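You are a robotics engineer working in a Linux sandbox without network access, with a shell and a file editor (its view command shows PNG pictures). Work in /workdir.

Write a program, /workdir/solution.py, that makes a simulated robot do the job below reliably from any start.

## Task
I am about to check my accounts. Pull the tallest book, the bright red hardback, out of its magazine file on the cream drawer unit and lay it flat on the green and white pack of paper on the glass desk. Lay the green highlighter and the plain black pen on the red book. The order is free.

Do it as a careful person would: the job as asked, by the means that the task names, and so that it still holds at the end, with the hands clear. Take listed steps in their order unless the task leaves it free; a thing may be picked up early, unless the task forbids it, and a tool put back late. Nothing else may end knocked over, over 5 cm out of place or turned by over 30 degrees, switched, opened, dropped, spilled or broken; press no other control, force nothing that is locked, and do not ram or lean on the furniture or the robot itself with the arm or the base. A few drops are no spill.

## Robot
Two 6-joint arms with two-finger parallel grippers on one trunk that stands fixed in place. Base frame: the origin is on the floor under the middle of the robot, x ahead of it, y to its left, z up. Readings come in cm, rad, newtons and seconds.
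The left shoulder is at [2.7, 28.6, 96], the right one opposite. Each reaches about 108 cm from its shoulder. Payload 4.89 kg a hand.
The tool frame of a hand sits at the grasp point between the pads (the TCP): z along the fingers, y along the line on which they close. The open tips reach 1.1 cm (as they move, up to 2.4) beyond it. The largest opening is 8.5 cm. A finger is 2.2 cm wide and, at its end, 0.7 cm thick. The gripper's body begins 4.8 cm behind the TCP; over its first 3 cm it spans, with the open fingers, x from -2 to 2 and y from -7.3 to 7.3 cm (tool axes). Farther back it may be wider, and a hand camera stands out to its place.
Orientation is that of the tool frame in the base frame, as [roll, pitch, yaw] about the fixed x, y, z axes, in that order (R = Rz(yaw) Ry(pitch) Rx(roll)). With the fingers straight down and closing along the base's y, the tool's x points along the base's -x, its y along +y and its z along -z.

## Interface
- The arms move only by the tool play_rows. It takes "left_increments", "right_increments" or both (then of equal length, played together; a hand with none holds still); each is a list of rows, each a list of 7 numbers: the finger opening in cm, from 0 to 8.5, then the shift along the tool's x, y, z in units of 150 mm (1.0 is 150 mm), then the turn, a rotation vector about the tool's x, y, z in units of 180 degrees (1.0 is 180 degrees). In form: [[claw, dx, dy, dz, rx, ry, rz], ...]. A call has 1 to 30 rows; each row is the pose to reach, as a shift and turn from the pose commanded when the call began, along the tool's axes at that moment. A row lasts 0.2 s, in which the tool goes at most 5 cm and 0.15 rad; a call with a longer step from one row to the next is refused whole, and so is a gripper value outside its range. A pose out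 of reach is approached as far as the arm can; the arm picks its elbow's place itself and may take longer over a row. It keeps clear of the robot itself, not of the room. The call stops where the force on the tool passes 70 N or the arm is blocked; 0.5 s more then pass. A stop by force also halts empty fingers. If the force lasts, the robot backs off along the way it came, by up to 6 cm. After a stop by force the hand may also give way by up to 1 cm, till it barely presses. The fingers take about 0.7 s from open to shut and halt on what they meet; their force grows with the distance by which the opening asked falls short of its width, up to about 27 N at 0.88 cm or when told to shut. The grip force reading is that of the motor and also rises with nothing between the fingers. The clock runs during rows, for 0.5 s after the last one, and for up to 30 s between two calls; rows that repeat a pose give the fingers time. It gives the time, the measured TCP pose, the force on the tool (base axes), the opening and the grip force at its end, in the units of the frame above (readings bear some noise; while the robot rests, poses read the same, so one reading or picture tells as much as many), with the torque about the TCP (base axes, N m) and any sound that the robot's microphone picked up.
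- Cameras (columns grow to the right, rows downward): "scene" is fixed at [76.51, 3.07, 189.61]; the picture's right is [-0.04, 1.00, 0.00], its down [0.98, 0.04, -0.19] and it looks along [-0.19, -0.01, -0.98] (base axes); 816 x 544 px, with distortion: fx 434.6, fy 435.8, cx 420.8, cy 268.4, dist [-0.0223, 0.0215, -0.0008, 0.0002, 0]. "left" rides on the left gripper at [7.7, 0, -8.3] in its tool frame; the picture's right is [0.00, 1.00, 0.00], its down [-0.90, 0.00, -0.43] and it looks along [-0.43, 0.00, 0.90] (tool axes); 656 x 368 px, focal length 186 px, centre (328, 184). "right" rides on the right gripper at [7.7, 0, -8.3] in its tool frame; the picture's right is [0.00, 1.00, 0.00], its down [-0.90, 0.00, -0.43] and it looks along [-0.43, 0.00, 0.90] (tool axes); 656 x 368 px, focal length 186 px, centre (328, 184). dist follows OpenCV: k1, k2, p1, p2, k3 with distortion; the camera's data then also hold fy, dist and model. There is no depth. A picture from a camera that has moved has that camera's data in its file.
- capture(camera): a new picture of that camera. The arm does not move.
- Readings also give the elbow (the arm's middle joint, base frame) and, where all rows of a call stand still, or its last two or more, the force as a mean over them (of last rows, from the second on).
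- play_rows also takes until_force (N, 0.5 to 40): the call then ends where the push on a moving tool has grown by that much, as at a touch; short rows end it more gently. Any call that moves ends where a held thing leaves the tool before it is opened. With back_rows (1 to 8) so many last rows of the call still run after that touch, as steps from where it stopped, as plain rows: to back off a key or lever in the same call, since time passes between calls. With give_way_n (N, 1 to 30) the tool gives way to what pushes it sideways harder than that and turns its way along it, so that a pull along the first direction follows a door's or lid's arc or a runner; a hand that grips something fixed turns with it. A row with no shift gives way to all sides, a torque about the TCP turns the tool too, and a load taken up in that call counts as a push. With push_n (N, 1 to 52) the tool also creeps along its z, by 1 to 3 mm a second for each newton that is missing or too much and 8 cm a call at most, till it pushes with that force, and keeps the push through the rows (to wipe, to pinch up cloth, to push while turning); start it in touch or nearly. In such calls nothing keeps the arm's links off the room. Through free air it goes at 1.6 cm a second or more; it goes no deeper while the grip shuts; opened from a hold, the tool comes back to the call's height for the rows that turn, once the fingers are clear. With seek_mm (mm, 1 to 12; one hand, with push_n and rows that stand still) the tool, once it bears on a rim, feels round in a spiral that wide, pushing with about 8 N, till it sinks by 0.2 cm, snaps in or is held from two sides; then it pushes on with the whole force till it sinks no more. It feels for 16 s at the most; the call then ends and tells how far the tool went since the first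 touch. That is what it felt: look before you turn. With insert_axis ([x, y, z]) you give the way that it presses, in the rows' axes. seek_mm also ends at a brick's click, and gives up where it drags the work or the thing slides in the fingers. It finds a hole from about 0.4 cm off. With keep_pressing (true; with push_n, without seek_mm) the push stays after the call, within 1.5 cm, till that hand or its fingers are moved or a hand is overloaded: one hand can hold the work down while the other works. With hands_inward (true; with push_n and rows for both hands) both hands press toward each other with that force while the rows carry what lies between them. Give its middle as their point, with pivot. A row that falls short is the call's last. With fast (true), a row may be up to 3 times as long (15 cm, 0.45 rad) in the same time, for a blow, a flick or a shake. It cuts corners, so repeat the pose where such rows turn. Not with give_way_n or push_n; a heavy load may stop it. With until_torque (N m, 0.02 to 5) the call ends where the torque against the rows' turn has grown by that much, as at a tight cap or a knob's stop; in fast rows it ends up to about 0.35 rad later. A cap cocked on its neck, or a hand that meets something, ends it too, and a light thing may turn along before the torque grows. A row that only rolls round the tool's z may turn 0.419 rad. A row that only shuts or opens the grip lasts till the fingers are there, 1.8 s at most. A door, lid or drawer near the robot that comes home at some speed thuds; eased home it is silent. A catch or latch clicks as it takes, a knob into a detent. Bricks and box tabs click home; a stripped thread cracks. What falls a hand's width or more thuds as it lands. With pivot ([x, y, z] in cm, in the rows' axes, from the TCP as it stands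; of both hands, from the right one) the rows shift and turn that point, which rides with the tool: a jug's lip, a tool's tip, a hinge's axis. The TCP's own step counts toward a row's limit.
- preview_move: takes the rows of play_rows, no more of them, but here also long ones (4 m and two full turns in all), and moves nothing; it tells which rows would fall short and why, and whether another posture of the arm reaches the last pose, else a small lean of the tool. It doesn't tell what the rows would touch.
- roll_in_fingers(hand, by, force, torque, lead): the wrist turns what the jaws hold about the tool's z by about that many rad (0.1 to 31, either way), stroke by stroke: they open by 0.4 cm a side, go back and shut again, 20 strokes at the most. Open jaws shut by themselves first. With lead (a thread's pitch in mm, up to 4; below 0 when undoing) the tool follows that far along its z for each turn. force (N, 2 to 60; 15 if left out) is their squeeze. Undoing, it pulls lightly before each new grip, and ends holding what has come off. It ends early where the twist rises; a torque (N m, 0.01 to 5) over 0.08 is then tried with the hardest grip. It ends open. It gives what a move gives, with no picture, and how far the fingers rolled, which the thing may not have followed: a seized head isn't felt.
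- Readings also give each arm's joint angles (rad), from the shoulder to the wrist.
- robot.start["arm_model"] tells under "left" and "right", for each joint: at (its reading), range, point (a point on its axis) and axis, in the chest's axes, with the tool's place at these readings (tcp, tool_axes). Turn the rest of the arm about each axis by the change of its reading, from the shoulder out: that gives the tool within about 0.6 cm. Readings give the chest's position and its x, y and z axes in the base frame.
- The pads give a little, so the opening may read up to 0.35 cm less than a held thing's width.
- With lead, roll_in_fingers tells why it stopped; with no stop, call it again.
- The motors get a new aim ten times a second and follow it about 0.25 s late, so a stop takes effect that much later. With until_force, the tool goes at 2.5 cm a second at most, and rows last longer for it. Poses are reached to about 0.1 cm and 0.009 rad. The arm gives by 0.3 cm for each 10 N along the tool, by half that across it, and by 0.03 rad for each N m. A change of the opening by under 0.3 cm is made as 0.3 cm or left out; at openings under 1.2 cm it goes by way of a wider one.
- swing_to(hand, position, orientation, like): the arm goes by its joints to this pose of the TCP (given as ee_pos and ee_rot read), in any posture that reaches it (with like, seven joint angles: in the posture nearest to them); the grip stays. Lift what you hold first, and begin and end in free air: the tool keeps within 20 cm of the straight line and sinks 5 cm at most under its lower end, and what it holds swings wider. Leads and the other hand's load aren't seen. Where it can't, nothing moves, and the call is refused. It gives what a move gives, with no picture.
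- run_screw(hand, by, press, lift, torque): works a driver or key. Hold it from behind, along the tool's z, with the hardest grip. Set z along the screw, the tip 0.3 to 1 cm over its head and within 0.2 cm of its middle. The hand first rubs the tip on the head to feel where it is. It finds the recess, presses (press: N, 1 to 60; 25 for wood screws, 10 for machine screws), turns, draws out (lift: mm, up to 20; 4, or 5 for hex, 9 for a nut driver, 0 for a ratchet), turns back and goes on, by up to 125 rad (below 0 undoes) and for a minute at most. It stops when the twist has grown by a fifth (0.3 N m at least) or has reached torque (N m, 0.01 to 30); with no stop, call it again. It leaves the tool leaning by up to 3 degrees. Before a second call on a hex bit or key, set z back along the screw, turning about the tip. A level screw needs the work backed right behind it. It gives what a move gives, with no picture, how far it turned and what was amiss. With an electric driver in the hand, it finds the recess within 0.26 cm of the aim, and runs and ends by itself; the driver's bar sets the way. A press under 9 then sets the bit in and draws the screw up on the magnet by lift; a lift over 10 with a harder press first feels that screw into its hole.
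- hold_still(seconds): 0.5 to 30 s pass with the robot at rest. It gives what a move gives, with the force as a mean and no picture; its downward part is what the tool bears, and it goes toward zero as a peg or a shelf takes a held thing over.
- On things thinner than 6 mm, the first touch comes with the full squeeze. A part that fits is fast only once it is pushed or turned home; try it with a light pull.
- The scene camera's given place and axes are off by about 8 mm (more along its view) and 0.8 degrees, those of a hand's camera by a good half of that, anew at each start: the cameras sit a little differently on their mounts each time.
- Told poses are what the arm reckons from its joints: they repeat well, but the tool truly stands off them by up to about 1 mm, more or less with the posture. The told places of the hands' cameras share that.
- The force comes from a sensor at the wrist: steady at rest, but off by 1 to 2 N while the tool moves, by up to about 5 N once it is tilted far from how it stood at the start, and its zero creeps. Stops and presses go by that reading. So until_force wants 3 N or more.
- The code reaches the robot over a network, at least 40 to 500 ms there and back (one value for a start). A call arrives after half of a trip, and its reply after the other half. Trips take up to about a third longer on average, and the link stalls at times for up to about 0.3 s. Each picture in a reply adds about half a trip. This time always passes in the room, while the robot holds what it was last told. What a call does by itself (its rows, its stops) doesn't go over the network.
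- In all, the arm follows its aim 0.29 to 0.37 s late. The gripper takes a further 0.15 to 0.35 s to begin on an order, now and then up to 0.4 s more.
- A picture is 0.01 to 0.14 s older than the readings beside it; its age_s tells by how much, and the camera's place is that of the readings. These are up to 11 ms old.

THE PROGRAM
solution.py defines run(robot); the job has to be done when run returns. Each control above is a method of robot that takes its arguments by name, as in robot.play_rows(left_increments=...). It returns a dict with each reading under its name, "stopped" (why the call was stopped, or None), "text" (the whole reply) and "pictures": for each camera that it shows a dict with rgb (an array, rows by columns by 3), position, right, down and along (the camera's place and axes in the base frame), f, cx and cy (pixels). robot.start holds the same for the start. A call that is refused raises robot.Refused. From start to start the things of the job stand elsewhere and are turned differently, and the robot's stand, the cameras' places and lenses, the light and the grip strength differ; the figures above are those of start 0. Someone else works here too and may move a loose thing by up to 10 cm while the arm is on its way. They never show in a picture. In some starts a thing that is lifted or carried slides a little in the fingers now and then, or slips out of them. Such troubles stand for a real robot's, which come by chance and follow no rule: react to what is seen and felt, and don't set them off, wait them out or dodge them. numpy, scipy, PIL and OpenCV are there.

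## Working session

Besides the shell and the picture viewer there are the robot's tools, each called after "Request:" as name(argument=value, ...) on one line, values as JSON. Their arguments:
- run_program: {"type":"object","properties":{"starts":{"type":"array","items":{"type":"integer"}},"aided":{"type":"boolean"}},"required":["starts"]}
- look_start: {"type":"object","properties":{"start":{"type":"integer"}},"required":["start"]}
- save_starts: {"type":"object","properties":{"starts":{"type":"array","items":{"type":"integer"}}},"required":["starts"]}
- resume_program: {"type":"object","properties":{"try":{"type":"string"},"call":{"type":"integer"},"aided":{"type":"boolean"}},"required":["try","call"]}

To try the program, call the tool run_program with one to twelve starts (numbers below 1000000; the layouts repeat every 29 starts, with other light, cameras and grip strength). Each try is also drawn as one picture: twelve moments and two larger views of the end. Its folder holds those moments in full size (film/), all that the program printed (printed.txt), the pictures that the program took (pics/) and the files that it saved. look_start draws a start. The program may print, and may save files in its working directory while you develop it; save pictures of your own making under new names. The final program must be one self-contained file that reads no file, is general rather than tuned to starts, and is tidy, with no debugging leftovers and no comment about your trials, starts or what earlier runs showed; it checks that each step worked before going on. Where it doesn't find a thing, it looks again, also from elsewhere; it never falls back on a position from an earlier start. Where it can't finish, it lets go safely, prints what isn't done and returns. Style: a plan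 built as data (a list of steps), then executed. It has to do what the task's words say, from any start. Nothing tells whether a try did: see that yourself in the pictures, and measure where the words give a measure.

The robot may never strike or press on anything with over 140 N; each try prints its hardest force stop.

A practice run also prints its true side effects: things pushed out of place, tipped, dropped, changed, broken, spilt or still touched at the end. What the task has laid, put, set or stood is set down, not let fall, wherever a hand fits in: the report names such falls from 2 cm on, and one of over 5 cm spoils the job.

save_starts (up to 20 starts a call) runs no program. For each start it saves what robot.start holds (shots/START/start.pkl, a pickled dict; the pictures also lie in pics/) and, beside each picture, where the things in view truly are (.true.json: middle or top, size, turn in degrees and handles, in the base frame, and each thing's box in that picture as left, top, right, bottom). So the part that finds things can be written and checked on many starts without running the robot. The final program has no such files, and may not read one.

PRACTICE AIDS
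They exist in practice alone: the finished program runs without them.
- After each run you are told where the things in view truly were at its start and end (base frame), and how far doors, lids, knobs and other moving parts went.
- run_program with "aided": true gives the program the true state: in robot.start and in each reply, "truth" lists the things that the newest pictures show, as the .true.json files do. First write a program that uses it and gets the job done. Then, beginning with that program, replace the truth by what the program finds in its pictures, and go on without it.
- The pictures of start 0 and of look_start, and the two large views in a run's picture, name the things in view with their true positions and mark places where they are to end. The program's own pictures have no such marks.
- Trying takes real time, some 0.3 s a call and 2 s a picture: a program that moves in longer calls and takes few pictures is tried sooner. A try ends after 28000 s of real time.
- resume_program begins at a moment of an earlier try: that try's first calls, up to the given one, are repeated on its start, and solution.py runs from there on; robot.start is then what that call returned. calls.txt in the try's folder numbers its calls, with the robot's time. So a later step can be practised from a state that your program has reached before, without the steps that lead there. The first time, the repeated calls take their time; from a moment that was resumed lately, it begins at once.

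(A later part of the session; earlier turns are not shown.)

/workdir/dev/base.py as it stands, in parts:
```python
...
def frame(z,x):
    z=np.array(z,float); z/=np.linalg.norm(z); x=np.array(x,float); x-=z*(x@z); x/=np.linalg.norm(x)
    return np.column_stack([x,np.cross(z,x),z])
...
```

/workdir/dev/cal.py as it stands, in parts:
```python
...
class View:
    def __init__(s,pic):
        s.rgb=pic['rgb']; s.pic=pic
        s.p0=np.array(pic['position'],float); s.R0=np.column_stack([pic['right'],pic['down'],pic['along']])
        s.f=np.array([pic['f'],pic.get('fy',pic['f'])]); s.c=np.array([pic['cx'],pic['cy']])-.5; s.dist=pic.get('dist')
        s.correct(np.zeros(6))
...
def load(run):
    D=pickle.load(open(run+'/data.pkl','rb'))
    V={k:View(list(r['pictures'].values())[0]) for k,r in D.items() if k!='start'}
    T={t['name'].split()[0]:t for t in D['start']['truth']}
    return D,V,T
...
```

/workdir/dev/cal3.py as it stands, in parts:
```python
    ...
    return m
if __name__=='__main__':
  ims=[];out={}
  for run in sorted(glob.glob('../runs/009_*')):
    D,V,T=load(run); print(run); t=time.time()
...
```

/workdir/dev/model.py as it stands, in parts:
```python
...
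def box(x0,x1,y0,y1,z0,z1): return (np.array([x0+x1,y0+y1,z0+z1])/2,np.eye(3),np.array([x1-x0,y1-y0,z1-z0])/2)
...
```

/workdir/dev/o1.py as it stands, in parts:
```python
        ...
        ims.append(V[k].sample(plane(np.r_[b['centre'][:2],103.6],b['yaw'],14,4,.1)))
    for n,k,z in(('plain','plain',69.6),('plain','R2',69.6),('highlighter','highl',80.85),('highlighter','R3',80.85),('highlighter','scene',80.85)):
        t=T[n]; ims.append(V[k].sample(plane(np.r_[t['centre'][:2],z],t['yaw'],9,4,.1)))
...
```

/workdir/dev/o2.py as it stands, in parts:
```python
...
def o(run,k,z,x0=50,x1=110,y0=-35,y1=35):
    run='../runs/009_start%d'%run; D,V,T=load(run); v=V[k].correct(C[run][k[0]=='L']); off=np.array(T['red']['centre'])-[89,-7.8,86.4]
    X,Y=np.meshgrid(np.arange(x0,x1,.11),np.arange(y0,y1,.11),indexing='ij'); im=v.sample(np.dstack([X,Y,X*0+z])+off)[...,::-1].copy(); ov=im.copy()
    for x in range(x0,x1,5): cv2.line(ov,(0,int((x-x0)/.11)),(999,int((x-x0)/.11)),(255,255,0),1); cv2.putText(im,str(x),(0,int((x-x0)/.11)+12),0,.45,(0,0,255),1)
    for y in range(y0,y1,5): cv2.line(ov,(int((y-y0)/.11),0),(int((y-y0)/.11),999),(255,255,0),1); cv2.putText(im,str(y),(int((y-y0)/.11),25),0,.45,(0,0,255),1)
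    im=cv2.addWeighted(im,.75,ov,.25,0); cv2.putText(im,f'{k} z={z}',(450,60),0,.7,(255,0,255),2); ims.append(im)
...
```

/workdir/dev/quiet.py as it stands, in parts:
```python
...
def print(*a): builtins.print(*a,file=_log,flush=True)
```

```bash
mkdir -p /workdir/src; cd /workdir/src; cat > p1.py <<'E'
"""Lay the red hardback on the pack of paper, then the highlighter and the black pen on the book.

Lengths are in cm, angles in degrees (joints in rad), places in the robot's base frame.
"""
import itertools
from collections import namedtuple

import cv2
import numpy as np
from scipy.optimize import minimize
from scipy.spatial.transform import Rotation

UNIT_TOP, DESK_TOP = 69.0, 80.0
PACK_LENGTH, PACK_WIDTH, PACK_TOP = 30.0, 21.2, DESK_TOP + 5.2
BOOK_WIDTH, BOOK_HEIGHT, BOOK_THICK = 21.7, 34.3, 1.6
FILED_TOP = UNIT_TOP + 0.3 + BOOK_HEIGHT
COVER_TOP = PACK_TOP + BOOK_THICK
OPEN, SHUT = 8.5, 0.0
FINGER_HALF_WIDTH = 1.1


class Trouble(Exception):
    """A step did not work out."""


# ---------------------------------------------------------------- geometry

X, Y, UP = np.eye(3)


def heading(yaw):
    return np.array([np.cos(np.radians(yaw)), np.sin(np.radians(yaw)), 0.0])


def turn(axis, degrees):
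    return Rotation.from_rotvec(np.radians(degrees) * axis).as_matrix()


def at_height(point, z):
    return np.array([point[0], point[1], z], float)


def aim(yaw, pitch=0.0):
    """Tool axes with the fingers down, the tips swung by pitch toward yaw, the camera behind."""
    return turn(UP, yaw) @ turn(Y, -pitch) @ np.diag([-1.0, 1.0, -1.0])


class Pose(namedtuple("Pose", "at axes")):
    def moved(self, shift):
        return Pose(self.at + shift, self.axes)

    def backed(self, distance):
        return self.moved(-distance * self.axes[:, 2])


class Spot(namedtuple("Spot", "at yaw")):
    """A level frame: the middle of a thing and the heading of its length."""

    def point(self, along, across=0.0, up=0.0):
        return self.at + turn(UP, self.yaw) @ [along, across, up]

    def local(self, points):
        return (points - self.at) @ turn(UP, self.yaw)

    def near(self, other, distance, degrees):
        askew = abs((self.yaw - other.yaw + 90) % 180 - 90)
        return np.linalg.norm(self.at - other.at) < distance and askew < degrees


class Box:
    """An upright box, given by its spans along and across a level frame and in height."""

    def __init__(self, frame, along, across, height):
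        self.spot = Spot(at_height(frame.point(np.mean(along), np.mean(across)), np.mean(height)), frame.yaw)
        self.axes = turn(UP, frame.yaw)
        self.half = np.ptp([along, across, height], axis=1) / 2
        self.top = height[1]

    @classmethod
    def around(cls, spot, length, width, height):
        return cls(spot, (-length / 2, length / 2), (-width / 2, width / 2), height)

    def excess(self, points):
        return np.abs((points - self.spot.at) @ self.axes) - self.half

    def covers(self, points, inset=0.0):
        return self.excess(points)[..., :2].max(-1) < -inset

    def distance(self, balls):
        excess = self.excess(balls[:, :3])
        outside = np.linalg.norm(np.maximum(excess, 0), axis=1)
        return (outside + np.minimum(excess.max(1), 0) - balls[:, 3]).min()


def furniture(filed):
    """The furniture as boxes, laid out around the place where the book is found in its file."""
    tablet = Spot(filed.point(3.5, 22.1), filed.yaw - 20)
    return {
        "unit": Box(filed, (-28.6, 14), (-21.7, 6.1), (0, UNIT_TOP)),
        "desk": Box(filed, (-63.5, 14), (5.4, 140), (DESK_TOP - 1.2, DESK_TOP)),
        "files": Box(filed, (-11.9, 13), (-17.5, 2.8), (UNIT_TOP, 101)),
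        "tablet": Box(tablet, (0, 16), (-11, 11), (DESK_TOP, 108)),
        "monitor": Box(filed, (1, 14), (40, 100), (DESK_TOP, 128)),
    }


# ---------------------------------------------------------------- the robot's shape

BASE = Spot(np.zeros(3), 0.0)
TRUNK = [Box(BASE, (-10, 18), (-55, 55), (70, 79.8)), Box(BASE, (-10, -4), (-3, 3), (80, 200))]
SHOULDER = np.array([6.0, -42.0, 96.0])
UPPER_ARM, FOREARM, WRIST_OFFSET, WRIST_LINK, HAND_LENGTH = 42.5, 39.2, 13.4, 10.0, 24.2
SIDE = {"right": 1.0, "left": -1.0}


def tip_reach(gap):
    """How far the fingertips stand out beyond the TCP at this opening."""
    return np.interp(gap, [0, 1.6, 3, 5, 7, OPEN], [2.3, 2.35, 2.3, 2.1, 1.65, 1.1])


def arm_posture(side, pose):
    """The last joint's angle, the room left in reach and joint ranges, and balls around the links."""
    mirror = np.array([1.0, SIDE[side], 1.0])
    tool_x, tool_z = pose.axes[:, 0] * mirror, pose.axes[:, 2] * mirror
    wrist = pose.at * mirror - HAND_LENGTH * tool_z
    dx, dy, _ = wrist - SHOULDER
    pan = np.arctan2(dy, dx) - np.arcsin(min(1.0, WRIST_OFFSET / np.hypot(dx, dy)))
    out, across = heading(np.degrees(pan)), heading(np.degrees(pan) + 90)
    dip = np.arctan2(tool_z @ out, -tool_z[2])
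    link = np.cos(dip) * out + np.sin(dip) * UP
    bend = wrist - WRIST_LINK * link
    far, high = (bend - SHOULDER) @ out, bend[2] - SHOULDER[2]
    span = np.hypot(far, high)
    flex = np.arccos(np.clip((span**2 - UPPER_ARM**2 - FOREARM**2) / (2 * UPPER_ARM * FOREARM), -1, 1))
    lift = np.arctan2(far, high) - np.arctan2(FOREARM * np.sin(flex), UPPER_ARM + FOREARM * np.cos(flex))
    roll = np.arctan2(np.cross(tool_x, link) @ tool_z, -link @ tool_x)
    joint_room = min(2.95 - abs(roll), 2.7 - flex, dip + lift + flex + 1.0,
                     np.arccos(abs(tool_z @ across)) - 0.2)
    elbow = SHOULDER + UPPER_ARM * (np.sin(lift) * out + np.cos(lift) * UP)
    links = [(elbow, bend - 12.7 * across, 5.0, 12), (bend - 14.5 * across, bend + 1.5 * across, 4.2, 6),
             (bend, wrist, 4.2, 4), (wrist - 2.5 * tool_z, wrist + 10.5 * tool_z, 4.0, 5)]
    balls = np.vstack([np.c_[np.linspace(a, b, n) * mirror, np.full(n, r)] for a, b, r, n in links])
    return roll, min(UPPER_ARM + FOREARM - 0.3 - span, 20 * joint_room), balls


def hand_balls(pose, gap):
    """Balls around the fingers, their links, the gripper's body and its camera."""
    balls = [(0, 0, -11.5, 3.8), (8.3, 0, -9.6, 2.0), (5.5, 0, -11, 1.0), (-4.3, 0, -9.4, 1.7),
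             (-4.3, 0, -11, 1.7), (0, -2, -7.5, 2.3), (0, 2, -7.5, 2.3)]
    for x, y in itertools.product((-1, 1), repeat=2):
        balls += [(0.7 * x, y * (gap / 2 + 0.35), tip_reach(gap) - back, 0.4) for back in (0.4, 1.5, 2.9)]
        balls += [(0.9 * x, y * wide, z, 0.9)
                  for wide, z in np.linspace((gap / 2 + 1.5, -2.3), (5.4 + 0.14 * gap, -6.3 - 0.2 * gap), 5)]
    balls = np.array(balls)
    return np.c_[pose.at + balls[:, :3] @ pose.axes.T, balls[:, 3]]


def leeway(side, poses, gap, boxes, floor=None):
    """The least room that these poses leave; the box named as floor is one the fingers may touch."""
    least = np.inf
    for pose in poses:
        _, room, arm = arm_posture(side, pose)
        hand = hand_balls(pose, gap)
        raised = hand[hand[:, 3] > 0.5]
        least = min(least, room, *(box.distance(arm) - 1.0 for box in [*TRUNK, *boxes]),
                    *(box.distance(raised if box is floor else hand) for box in [*TRUNK, *boxes]))
        if least < -2:
            break
    return least


def line(side, start, goal, step=4.0, degrees=7.5):
    """Poses along a straight move; the wrist rolls the way that keeps it off its stops."""
    normal = np.cross(start.axes[:, 2], goal.axes[:, 2])
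    swing = np.degrees(np.arctan2(np.linalg.norm(normal), start.axes[:, 2] @ goal.axes[:, 2]))
    normal = normal / max(np.linalg.norm(normal), 1e-9)
    swung = turn(normal, swing) @ start.axes
    twist = np.degrees(np.arctan2(swung[:, 1] @ goal.axes[:, 0], swung[:, 0] @ goal.axes[:, 0]))
    roll = SIDE[side] * np.degrees(arm_posture(side, goal)[0] - arm_posture(side, start)[0])
    twist += 360 * round((roll - twist) / 360)
    shift = goal.at - start.at
    rows = int(np.ceil(max(1, np.linalg.norm(shift) / step, np.hypot(swing, twist) / degrees)))
    return [Pose(start.at + t * shift, turn(normal, t * swing) @ start.axes @ turn(UP, t * twist))
            for t in np.linspace(0, 1, rows + 1)[1:]]


def choose(options, rate, ample=1.0, least=0.2):
    """The first option with ample leeway, else the one with the most, else None."""
    best, most = None, least
    for option in options:
        room = rate(option)
        if room >= ample:
            return option
        if room > most:
            best, most = option, room
    return best


E
cat > p2.py <<'E'
# ---------------------------------------------------------------- seeing

FINGER_OUTLINE = np.array([(50, 368), (150, 262), (205, 235), (245, 200), (285, 200), (285, 295),
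                           (371, 295), (371, 200), (411, 200), (451, 235), (506, 262), (606, 368)])


class View:
    """A picture with its camera; a hand's camera is corrected by the error of its mount."""

    def __init__(self, camera, picture, mount=np.zeros(6)):
        self.rgb = np.asarray(picture["rgb"], np.float32)
        self.told = Pose(np.array(picture["position"]),
                         np.column_stack([picture["right"], picture["down"], picture["along"]]))
        self.focal = np.array([picture["f"], picture.get("fy", picture["f"])])
        self.centre = np.array([picture["cx"], picture["cy"]]) - 0.5
        self.lens = picture.get("dist", np.zeros(5))
        self.clear = np.pad(np.ones(np.subtract(self.rgb.shape[:2], 4), np.float32), 2)
        if camera in SIDE:
            cv2.fillPoly(self.clear, [FINGER_OUTLINE], 0)
        self.remount(mount)

    def remount(self, error):
        self.pose = Pose(self.told.at + self.told.axes @ error[:3],
                         self.told.axes @ Rotation.from_rotvec(error[3:]).as_matrix())
        return self

    def sample(self, image, points):
        """The image's values where a grid of points in the room shows in it."""
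        ray = (points - self.pose.at) @ self.pose.axes
        x, y = np.moveaxis(np.clip(ray[..., :2] / np.maximum(ray[..., 2:], 1e-3), -3, 3), -1, 0)
        k1, k2, p1, p2, k3 = self.lens
        r2 = np.minimum(x * x + y * y, 2.0)
        bulge = 1 + r2 * (k1 + r2 * (k2 + r2 * k3))
        lensed = np.stack([x * bulge + 2 * p1 * x * y + p2 * (r2 + 2 * x * x),
                           y * bulge + 2 * p2 * x * y + p1 * (r2 + 2 * y * y)], -1)
        return cv2.remap(image, (lensed * self.focal + self.centre).astype(np.float32), None, cv2.INTER_LINEAR)

    def layer(self, pattern):
        """The pattern's shade where it can be judged, and beside it the mask of those pixels."""
        red, green, blue = np.moveaxis(self.rgb, -1, 0)
        seen = self.clear * (pattern.hidden(red, green, blue) < 0.5 if pattern.hidden else 1)
        return np.dstack([pattern.shade(red, green, blue) * seen, seen]).astype(np.float32)


def greenness(red, green, blue):
    other = np.maximum(red, blue)
    return np.clip((green - other) / (green + other + 20) / 0.15, 0, 1)


def redness(red, green, blue):
    return np.clip((red + blue - 2 * green) / (red + green + blue + 30) / 0.3, 0, 1) * (red > blue)


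def darkness(red, green, blue):
    return -np.log(np.maximum(red, np.maximum(green, blue)) + 15)


def paleness(red, green, blue):
    return np.log(green + 15) - redness(red, green, blue)


# A pattern is the top view of a thing: rectangles (along, across) in which a shade is strong,
# and groups of rectangles around them, in each of which it must be weaker by at least `contrast`.
Pattern = namedtuple("Pattern", "shade inside around contrast cell yaws hidden", defaults=[None])


def flanks(length, width, space, depth):
    """Rectangles along both sides of a thing, and beyond both its ends."""
    a, b = length / 2, width / 2
    sides = [(-a, a, b + space, b + space + depth), (-a, a, -b - space - depth, -b - space)]
    return sides, [(a + space, a + space + depth, -b, b), (-a - space - depth, -a - space, -b, b)]


def bar(shade, length, width, space, depth, contrast, cell):
    sides, ends = flanks(length, width, space, depth)
    inside = [(-length / 2, length / 2, -width / 2, width / 2)]
    return Pattern(shade, inside, [sides[:1], sides[1:], ends], contrast, cell, range(0, 180, 5))


PACK_PRINT = Pattern(
    greenness,
    inside=[(-15, 0.1, -10.6, -1.2), (0.1, 8.0, -10.6, -7.7), (8.0, 15, -10.6, -1.2)],
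    around=[[(0.1, 8.0, -7.7, -1.2)], [(-15, 15, -1.2, 1.2)],
            [(-17, -15, -10.6, -1.2), (15, 17, -10.6, -1.2), (-15, 15, -12.6, -10.6)]],
    contrast=0.45, cell=0.5, yaws=range(0, 360, 6), hidden=redness)
BOOK_EDGE = Pattern(paleness, [(-10.5, 10.5, -0.6, 0.6)], [sum(flanks(21.0, 1.2, 0.0, 0.6), [])],
                    contrast=0.5, cell=0.15, yaws=range(-24, 25, 2))
BOOK_COVER = bar(redness, BOOK_HEIGHT, BOOK_WIDTH, 0.0, 3.0, contrast=0.45, cell=0.5)

Stick = namedtuple("Stick", "name length width pattern home")
HIGHLIGHTER = Stick("highlighter", 12.2, 1.7, bar(greenness, 11.0, 1.2, 0.6, 0.8, 0.35, 0.2), "desk")
PEN = Stick("pen", 14.2, 1.2, bar(darkness, 13.2, 0.8, 0.6, 0.8, 0.3, 0.2), "unit")


def grid(spot, along, across):
    a, b = np.meshgrid(along, across)
    return spot.at + a[..., None] * heading(spot.yaw) + b[..., None] * heading(spot.yaw + 90)


def contrast_map(pattern, ortho, yaw, pad):
    """The pattern's contrast at each cell of a top view that is turned by yaw about its middle."""
    size = len(ortho)
    turned = cv2.warpAffine(ortho, cv2.getRotationMatrix2D(((size - 1) / 2,) * 2, yaw, 1), (size, size))
    sums = cv2.integral(turned, sdepth=cv2.CV_32F)

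    def corner(a, b):
        return sums[pad + b:size + 1 - pad + b, pad + a:size + 1 - pad + a]

    def mean(rectangles):
        total, area = 0, 0
        for a0, a1, b0, b1 in np.round(np.array(rectangles) / pattern.cell).astype(int):
            total = total + corner(a1, b1) - corner(a0, b1) - corner(a1, b0) + corner(a0, b0)
            area += (a1 - a0) * (b1 - b0)
        return total[..., 0] / np.where(total[..., 1] > 0.45 * area, total[..., 1], np.nan)

    return np.nan_to_num(mean(pattern.inside) - np.max([mean(group) for group in pattern.around], axis=0))


def refine(pattern, sights, spot):
    """The nearby spot at which the pattern fits these views and their layers best."""
    def fill(rectangles):
        def ticks(low, high):
            return np.linspace(low, high, 2 * int(np.ceil(1.5 * (high - low) / pattern.cell)) + 1)[1::2]
        return np.vstack([grid(BASE, ticks(*r[:2]), ticks(*r[2:])).reshape(-1, 3) for r in rectangles])

    groups = [fill(rectangles) for rectangles in [pattern.inside, *pattern.around]]
    weights = [-1.0] + [1 / len(pattern.around)] * len(pattern.around)

    def shifted(x):
        return Spot(spot.point(x[0], x[1]), spot.yaw + x[2])

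    def misfit(x):
        trial, total = shifted(x), 0.0
        for (view, layer), (points, weight) in itertools.product(sights, zip(groups, weights)):
            shade, seen = view.sample(layer, (trial.at + points @ turn(UP, trial.yaw).T)[None]).sum((0, 1))
            total += weight * shade / max(seen, 1)
        return total

    simplex = np.vstack([np.zeros(3), np.diag([2 * pattern.cell, pattern.cell, 2.0])])
    return shifted(minimize(misfit, simplex[0], method="Nelder-Mead",
                            options=dict(initial_simplex=simplex, xatol=0.02, fatol=1e-4)).x)


def search(pattern, views, area, height, votes=2):
    """Find the pattern at this height over a box; `votes` views must agree, which proves the height."""
    if len(views) < votes:
        return None
    corners = np.abs(np.vstack([pattern.inside, *pattern.around]))
    pad = int(np.hypot(corners[:, :2].max(), corners[:, 2:].max()) / pattern.cell) + 2
    half = int(np.hypot(*area.half[:2]) / pattern.cell) + 1
    middle = at_height(area.spot.at, height)
    ticks = (np.arange(-half - pad, half + pad) + 0.5) * pattern.cell
    sights = [(view, view.layer(pattern)) for view in views]
    orthos = [view.sample(layer, grid(Spot(middle, 0.0), ticks, ticks)) for view, layer in sights]
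    ticks = np.arange(-half, half + 1) * pattern.cell
    best, found = pattern.contrast, None
    for yaw in pattern.yaws:
        maps = np.array([contrast_map(pattern, ortho, yaw, pad) for ortho in orthos])
        places = grid(Spot(middle, yaw), ticks, ticks)
        agreed = np.sort(maps, axis=0)[-votes] * area.covers(places)
        row, column = np.unravel_index(agreed.argmax(), agreed.shape)
        if agreed[row, column] > best:
            best = agreed[row, column]
            voters = [sight for sight, score in zip(sights, maps[:, row, column]) if score > 0.8 * best]
            found = voters, Spot(places[row, column], yaw)
    return found and refine(pattern, *found)


def fit_mount(views, pack):
    """The error of a hand camera's mount that makes its views of the pack's print agree, or None."""
    cell, spread = 0.16, np.array([0.5, 0.5, 0.7, 0.008, 0.008, 0.008])
    points = grid(pack, np.arange(-13.5, 13.5, cell), np.arange(-9.3, 9.3, cell))
    images = [view.rgb[..., 0].copy() for view in views]

    def blur(image, mask, width):
        return cv2.GaussianBlur(image * mask, (0, 0), width) / (cv2.GaussianBlur(mask, (0, 0), width) + 1e-6)

    def residuals(x, masks, width):
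        details = []
        for view, image, mask in zip(views, images, masks):
            top = view.remount(x * spread).sample(image, points)
            detail = blur(top, mask, width) - blur(top, mask, 3 * width)
            details.append(mask * detail / np.sqrt(blur(detail**2, mask, 10) + 25))
        mean = np.sum(details, axis=0) / np.maximum(masks.sum(0), 1)
        return np.r_[(details - mean * masks)[:, ::2, ::2].ravel(), x]

    x = np.zeros(6)
    for width in (7, 7, 7, 3.5, 3.5, 1.7, 1.7, 1.7):
        masks = np.array([cv2.erode(view.remount(x * spread).sample(view.clear, points), np.ones((9, 9)))
                          for view in views]).round()
        errors = residuals(x, masks, width)
        slopes = np.column_stack([(residuals(x + d, masks, width) - errors) / 0.1 for d in 0.1 * np.eye(6)])
        x = x - np.linalg.lstsq(slopes, errors, rcond=None)[0]
    mismatch = np.sqrt(4 * errors @ errors / max(masks.sum(), 1))
    return x * spread if mismatch < 0.35 and np.abs(x).max() < 4 else None


E
cat p1.py p2.py > /tmp/core.py; cd ../dev; cat > tv.py <<'E'
import pickle,glob,time,sys
src=open('../src/p1.py').read()+open('../src/p2.py').read()
src=src.replace("    return found and refine(pattern, *found)","    LAST[0]=best\n    return found and refine(pattern, *found)").replace("best, found = pattern.contrast, None","best, found = 0.02, None")
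LAST=[0]; exec(src)
np.set_printoptions(precision=2,suppress=True,linewidth=200)
def load(run):
    D=pickle.load(open(run+'/data.pkl','rb'))
    V={k:View(*list(r['pictures'].items())[0]) for k,r in D.items() if k!='start'}
    T={t['name'].split()[0]:Spot(np.array(t['centre']),t['yaw']) for t in D['start']['truth']}
    return D,V,T
def err(s,t): return 'none' if not s else '%.2f[%5.1f %5.1f %4.0f]'%(LAST[0],*t.local(s.at)[:2],(s.yaw-t.yaw+90)%180-90)
if __name__=='__main__':
  for run in sorted(glob.glob('../runs/009_*')):
    D,V,T=load(run); t0=time.time(); o=[run[-2:]]
    A=Box(BASE,(30,80),(-15,45),(0,1))
    p=search(PACK_PRINT,[View(*kv) for kv in D['start']['pictures'].items()],A,PACK_TOP,1); o+=['pack',err(p,T['ream'])]
    for ks,al in((('R0','R1','R2','R3'),('book','highl','plain')),(('L0','L1','L2','L3'),())):
        m=fit_mount([V[k] for k in ks],p)
        for k in ks+al: V[k].remount(m)
    p=search(PACK_PRINT,[V['R0'],V['R1']],A,PACK_TOP); o+=[err(p,T['ream'])]
    t1=time.time()
    b=search(BOOK_EDGE,[V['R2'],V['R3']],Box(BASE,(72,105),(-30,12),(0,1)),FILED_TOP); o+=['book',err(b,T['red'])]
    F=furniture(b); desk=Box(b,(-60,3),(5.4,50),(0,1)); unit=Box(b,(-28.6,-11.9),(-21.7,6.1),(0,1))
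    for st,tn in((PEN,'plain'),(HIGHLIGHTER,'highlighter')):
        o+=[st.name[:3]]
        for a,z in((unit,69),(desk,80)):
            o+=[err(search(st.pattern,[V['R2'],V['R3']],a,z+st.width/2),T[tn])]
    print(*o,'%.1f %.1f'%(t1-t0,time.time()-t1))
E
python3 tv.py
```

```text
12 pack 0.81[ -0.2   0.0    1] 0.64[ -0.3   0.1    0] book 0.81[ -0.6   0.1   -0] pen 0.39[ -0.5  -0.1    1] 0.31[  5.0 -40.2   19] hig 0.02[-15.5  -0.5  -61] 0.60[  0.7   0.2    0] 2.5 4.0
13 pack 0.78[ -1.3   0.5    1] 0.76[ -0.2  -0.1    0] book 0.84[ -0.6   0.1   -0] pen 0.76[ -0.0   0.0   -1] 0.34[ 37.8 -31.3   10] hig none 0.73[  0.4   0.1   -1] 2.3 3.8
14 pack 0.83[ -0.5   0.5    0] 0.76[ -0.3  -0.1   -0] book 0.93[ -0.6   0.0   -0] pen 0.73[  0.2  -0.1    2] 0.24[-20.4   2.6   83] hig none 0.70[  0.8  -0.3   -2] 2.6 4.3
15 pack 0.76[  0.0   0.2    1] 0.76[ -0.3   0.0    0] book 1.06[ -0.5  -0.2   -1] pen 0.75[ -0.2   0.1   -1] 0.38[ 22.7  -2.4  -76] hig none 0.57[  0.3   0.3   -1] 2.8 4.5
16 pack 0.91[ -1.0   0.6   -0] 0.72[ -0.3  -0.1   -0] book 0.67[ -0.6  -0.1   -0] pen 0.42[ -0.4   0.1   -1] 0.32[ 35.8   9.5  -67] hig none 0.60[  0.7  -0.2    0] 3.0 4.2
17 pack 0.80[ -0.2  -0.4    0] 0.76[ -0.2  -0.1    0] book 0.77[ -0.7  -0.1   -0] pen 0.55[ -0.4  -0.1   -1] 0.35[ 22.1  26.5  -30] hig none 0.69[  0.7  -0.2   -1] 2.7 4.5
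18 pack 0.78[  0.1  -0.3    0] 0.29[ -0.2   0.5   -0] book 0.92[ -3.4  -0.3   -0] pen 0.59[  1.7   0.0   -1] 0.35[-33.3   3.2   90] hig none 0.65[  0.4   0.5   -1] 3.2 4.2
19 pack 0.81[ -0.3   0.0   -0] 0.70[ -0.3  -0.1    0] book 1.12[ -0.4   0.0   -0] pen 0.98[ -0.4   0.1   -1] 0.26[ 41.2  21.3   72] hig none 0.70[  0.5  -0.1    2] 2.7 4.4
20 pack 0.82[ -0.1   0.0    0] 0.69[ -0.2  -0.0    0] book 0.66[ -0.6   0.2   -0] pen 0.47[ -0.3   0.2   -2] 0.35[ 38.7 -10.0   80] hig none 0.71[  0.4   0.2   -0] 2.7 4.4
21 pack 0.83[ -0.3  -0.5    0] 0.81[  0.1  -0.5   -0] book 0.50[ -3.0  -0.5   -3] pen 1.00[ -0.7   0.0   -0] 0.24[ 37.6 -28.7   14] hig none 0.61[  0.8  -1.0    1] 2.6 4.3
23 pack 0.84[ -0.6   0.7    0] 0.65[ -0.3   0.1   -0] book 1.31[ -0.3   0.0   -1] pen 0.97[ -0.3  -0.2   -1] 0.30[ -7.2  52.5   15] hig none 0.69[  0.4  -0.1   -0] 2.7 4.4
24 pack 0.85[ -0.6   1.3   -1] 0.66[ -0.2   0.2   -0] book 0.97[ -0.5  -0.0   -0] pen 0.61[ -0.5  -0.0    1] 0.34[-12.5 -49.2   -5] hig none 0.70[  0.6   0.0   -1] 2.9 4.2
```

```bash
cd /workdir/dev; cat > tv2.py <<'E'
from tv import *
import tv
exec(src.replace("    return x * spread if mismatch","    print('%.2f'%mismatch,masks.mean((1,2)),x)\n    return x * spread if mismatch").replace("        x = x - np.linalg.lstsq","        if V0: print(x,np.sqrt(4 * errors @ errors / max(masks.sum(), 1)))\n        x = x - np.linalg.lstsq"))
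C=pickle.load(open('cal.pkl','rb'));V0=1
for s in(18,21,23):
    run='../runs/009_start%d'%s; D,V,T=load(run)
    A=Box(BASE,(30,80),(-15,45),(0,1))
    p=search(PACK_PRINT,[View(*kv) for kv in D['start']['pictures'].items()],A,PACK_TOP,1)
    m=fit_mount([V[k] for k in('R0','R1','R2','R3')],p); print(C[run][0]/[0.5, 0.5, 0.7, 0.008, 0.008, 0.008])
E
python3 tv2.py
```

```text
[0. 0. 0. 0. 0. 0.] 0.22431242778693727
[-0.23  1.18 -0.13  0.46 -0.26 -0.71] 0.17804570535660072
[-0.3   1.36 -0.21  0.18 -0.49 -0.24] 0.16919532854461625
[-0.62  1.26 -0.12 -0.17 -0.38  0.2 ] 0.1354494826414676
[-0.7   1.55 -0.1   0.08 -0.25  0.07] 0.13182847465932981
[-0.79  1.71 -0.04  0.26 -0.14  0.02] 0.21322128151770678
[-0.84  1.81 -0.03  0.45 -0.06  0.  ] 0.20516986466232387
[-0.83  1.91 -0.03  0.59 -0.04 -0.07] 0.20447574933906584
0.20 [0.61 0.72 0.93 0.28] [-0.8   2.02 -0.04  0.72 -0.07 -0.13]
[-0.8   0.17 -0.51 -1.14  0.56  0.17]
[0. 0. 0. 0. 0. 0.] 0.17888979523087178
[-1.7  -0.17  0.13 -0.2   0.94  0.67] 0.13152921422277253
[-1.81  0.51  0.26  0.44  0.6   0.63] 0.12926827459505372
[-1.92  0.22  0.39  0.18  0.61  0.82] 0.12906050860959178
[-2.02  0.29  0.34  0.2   0.73  0.82] 0.12753049696098132
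[-2.04  0.32  0.35  0.22  0.77  0.82] 0.17700816592487242
[-2.05  0.48  0.32  0.36  0.83  0.7 ] 0.17195886796357548
[-2.07  0.64  0.3   0.51  0.89  0.59] 0.16781323423022956
0.17 [0.53 0.49 0.9  0.29] [-2.04  0.75  0.25  0.62  0.9   0.49]
[-1.01 -0.05 -0.69 -0.24  0.53  0.54]
[0. 0. 0. 0. 0. 0.] 0.34553911532156306
[ 0.13  0.45 -0.89  0.6  -0.74 -0.74] 0.2224235866137923
[ 0.24  0.46 -1.06  0.75 -1.24 -0.98] 0.20256264452646047
[ 0.21  0.32 -1.09  0.65 -1.22 -1.17] 0.14563261638096175
[ 0.19  0.1  -1.06  0.62 -1.49 -1.06] 0.12775863603803744
[ 0.16  0.11 -1.02  0.67 -1.51 -1.1 ] 0.17635363898853984
[ 0.16  0.15 -0.98  0.69 -1.59 -1.06] 0.1721501162128464
[ 0.13  0.17 -0.94  0.71 -1.6  -1.04] 0.17155516574679952
0.17 [0.85 0.78 1.   0.63] [ 0.09  0.21 -0.91  0.75 -1.58 -1.03]
[-0.41 -0.44 -0.82  0.14 -0.91 -0.9 ]
```

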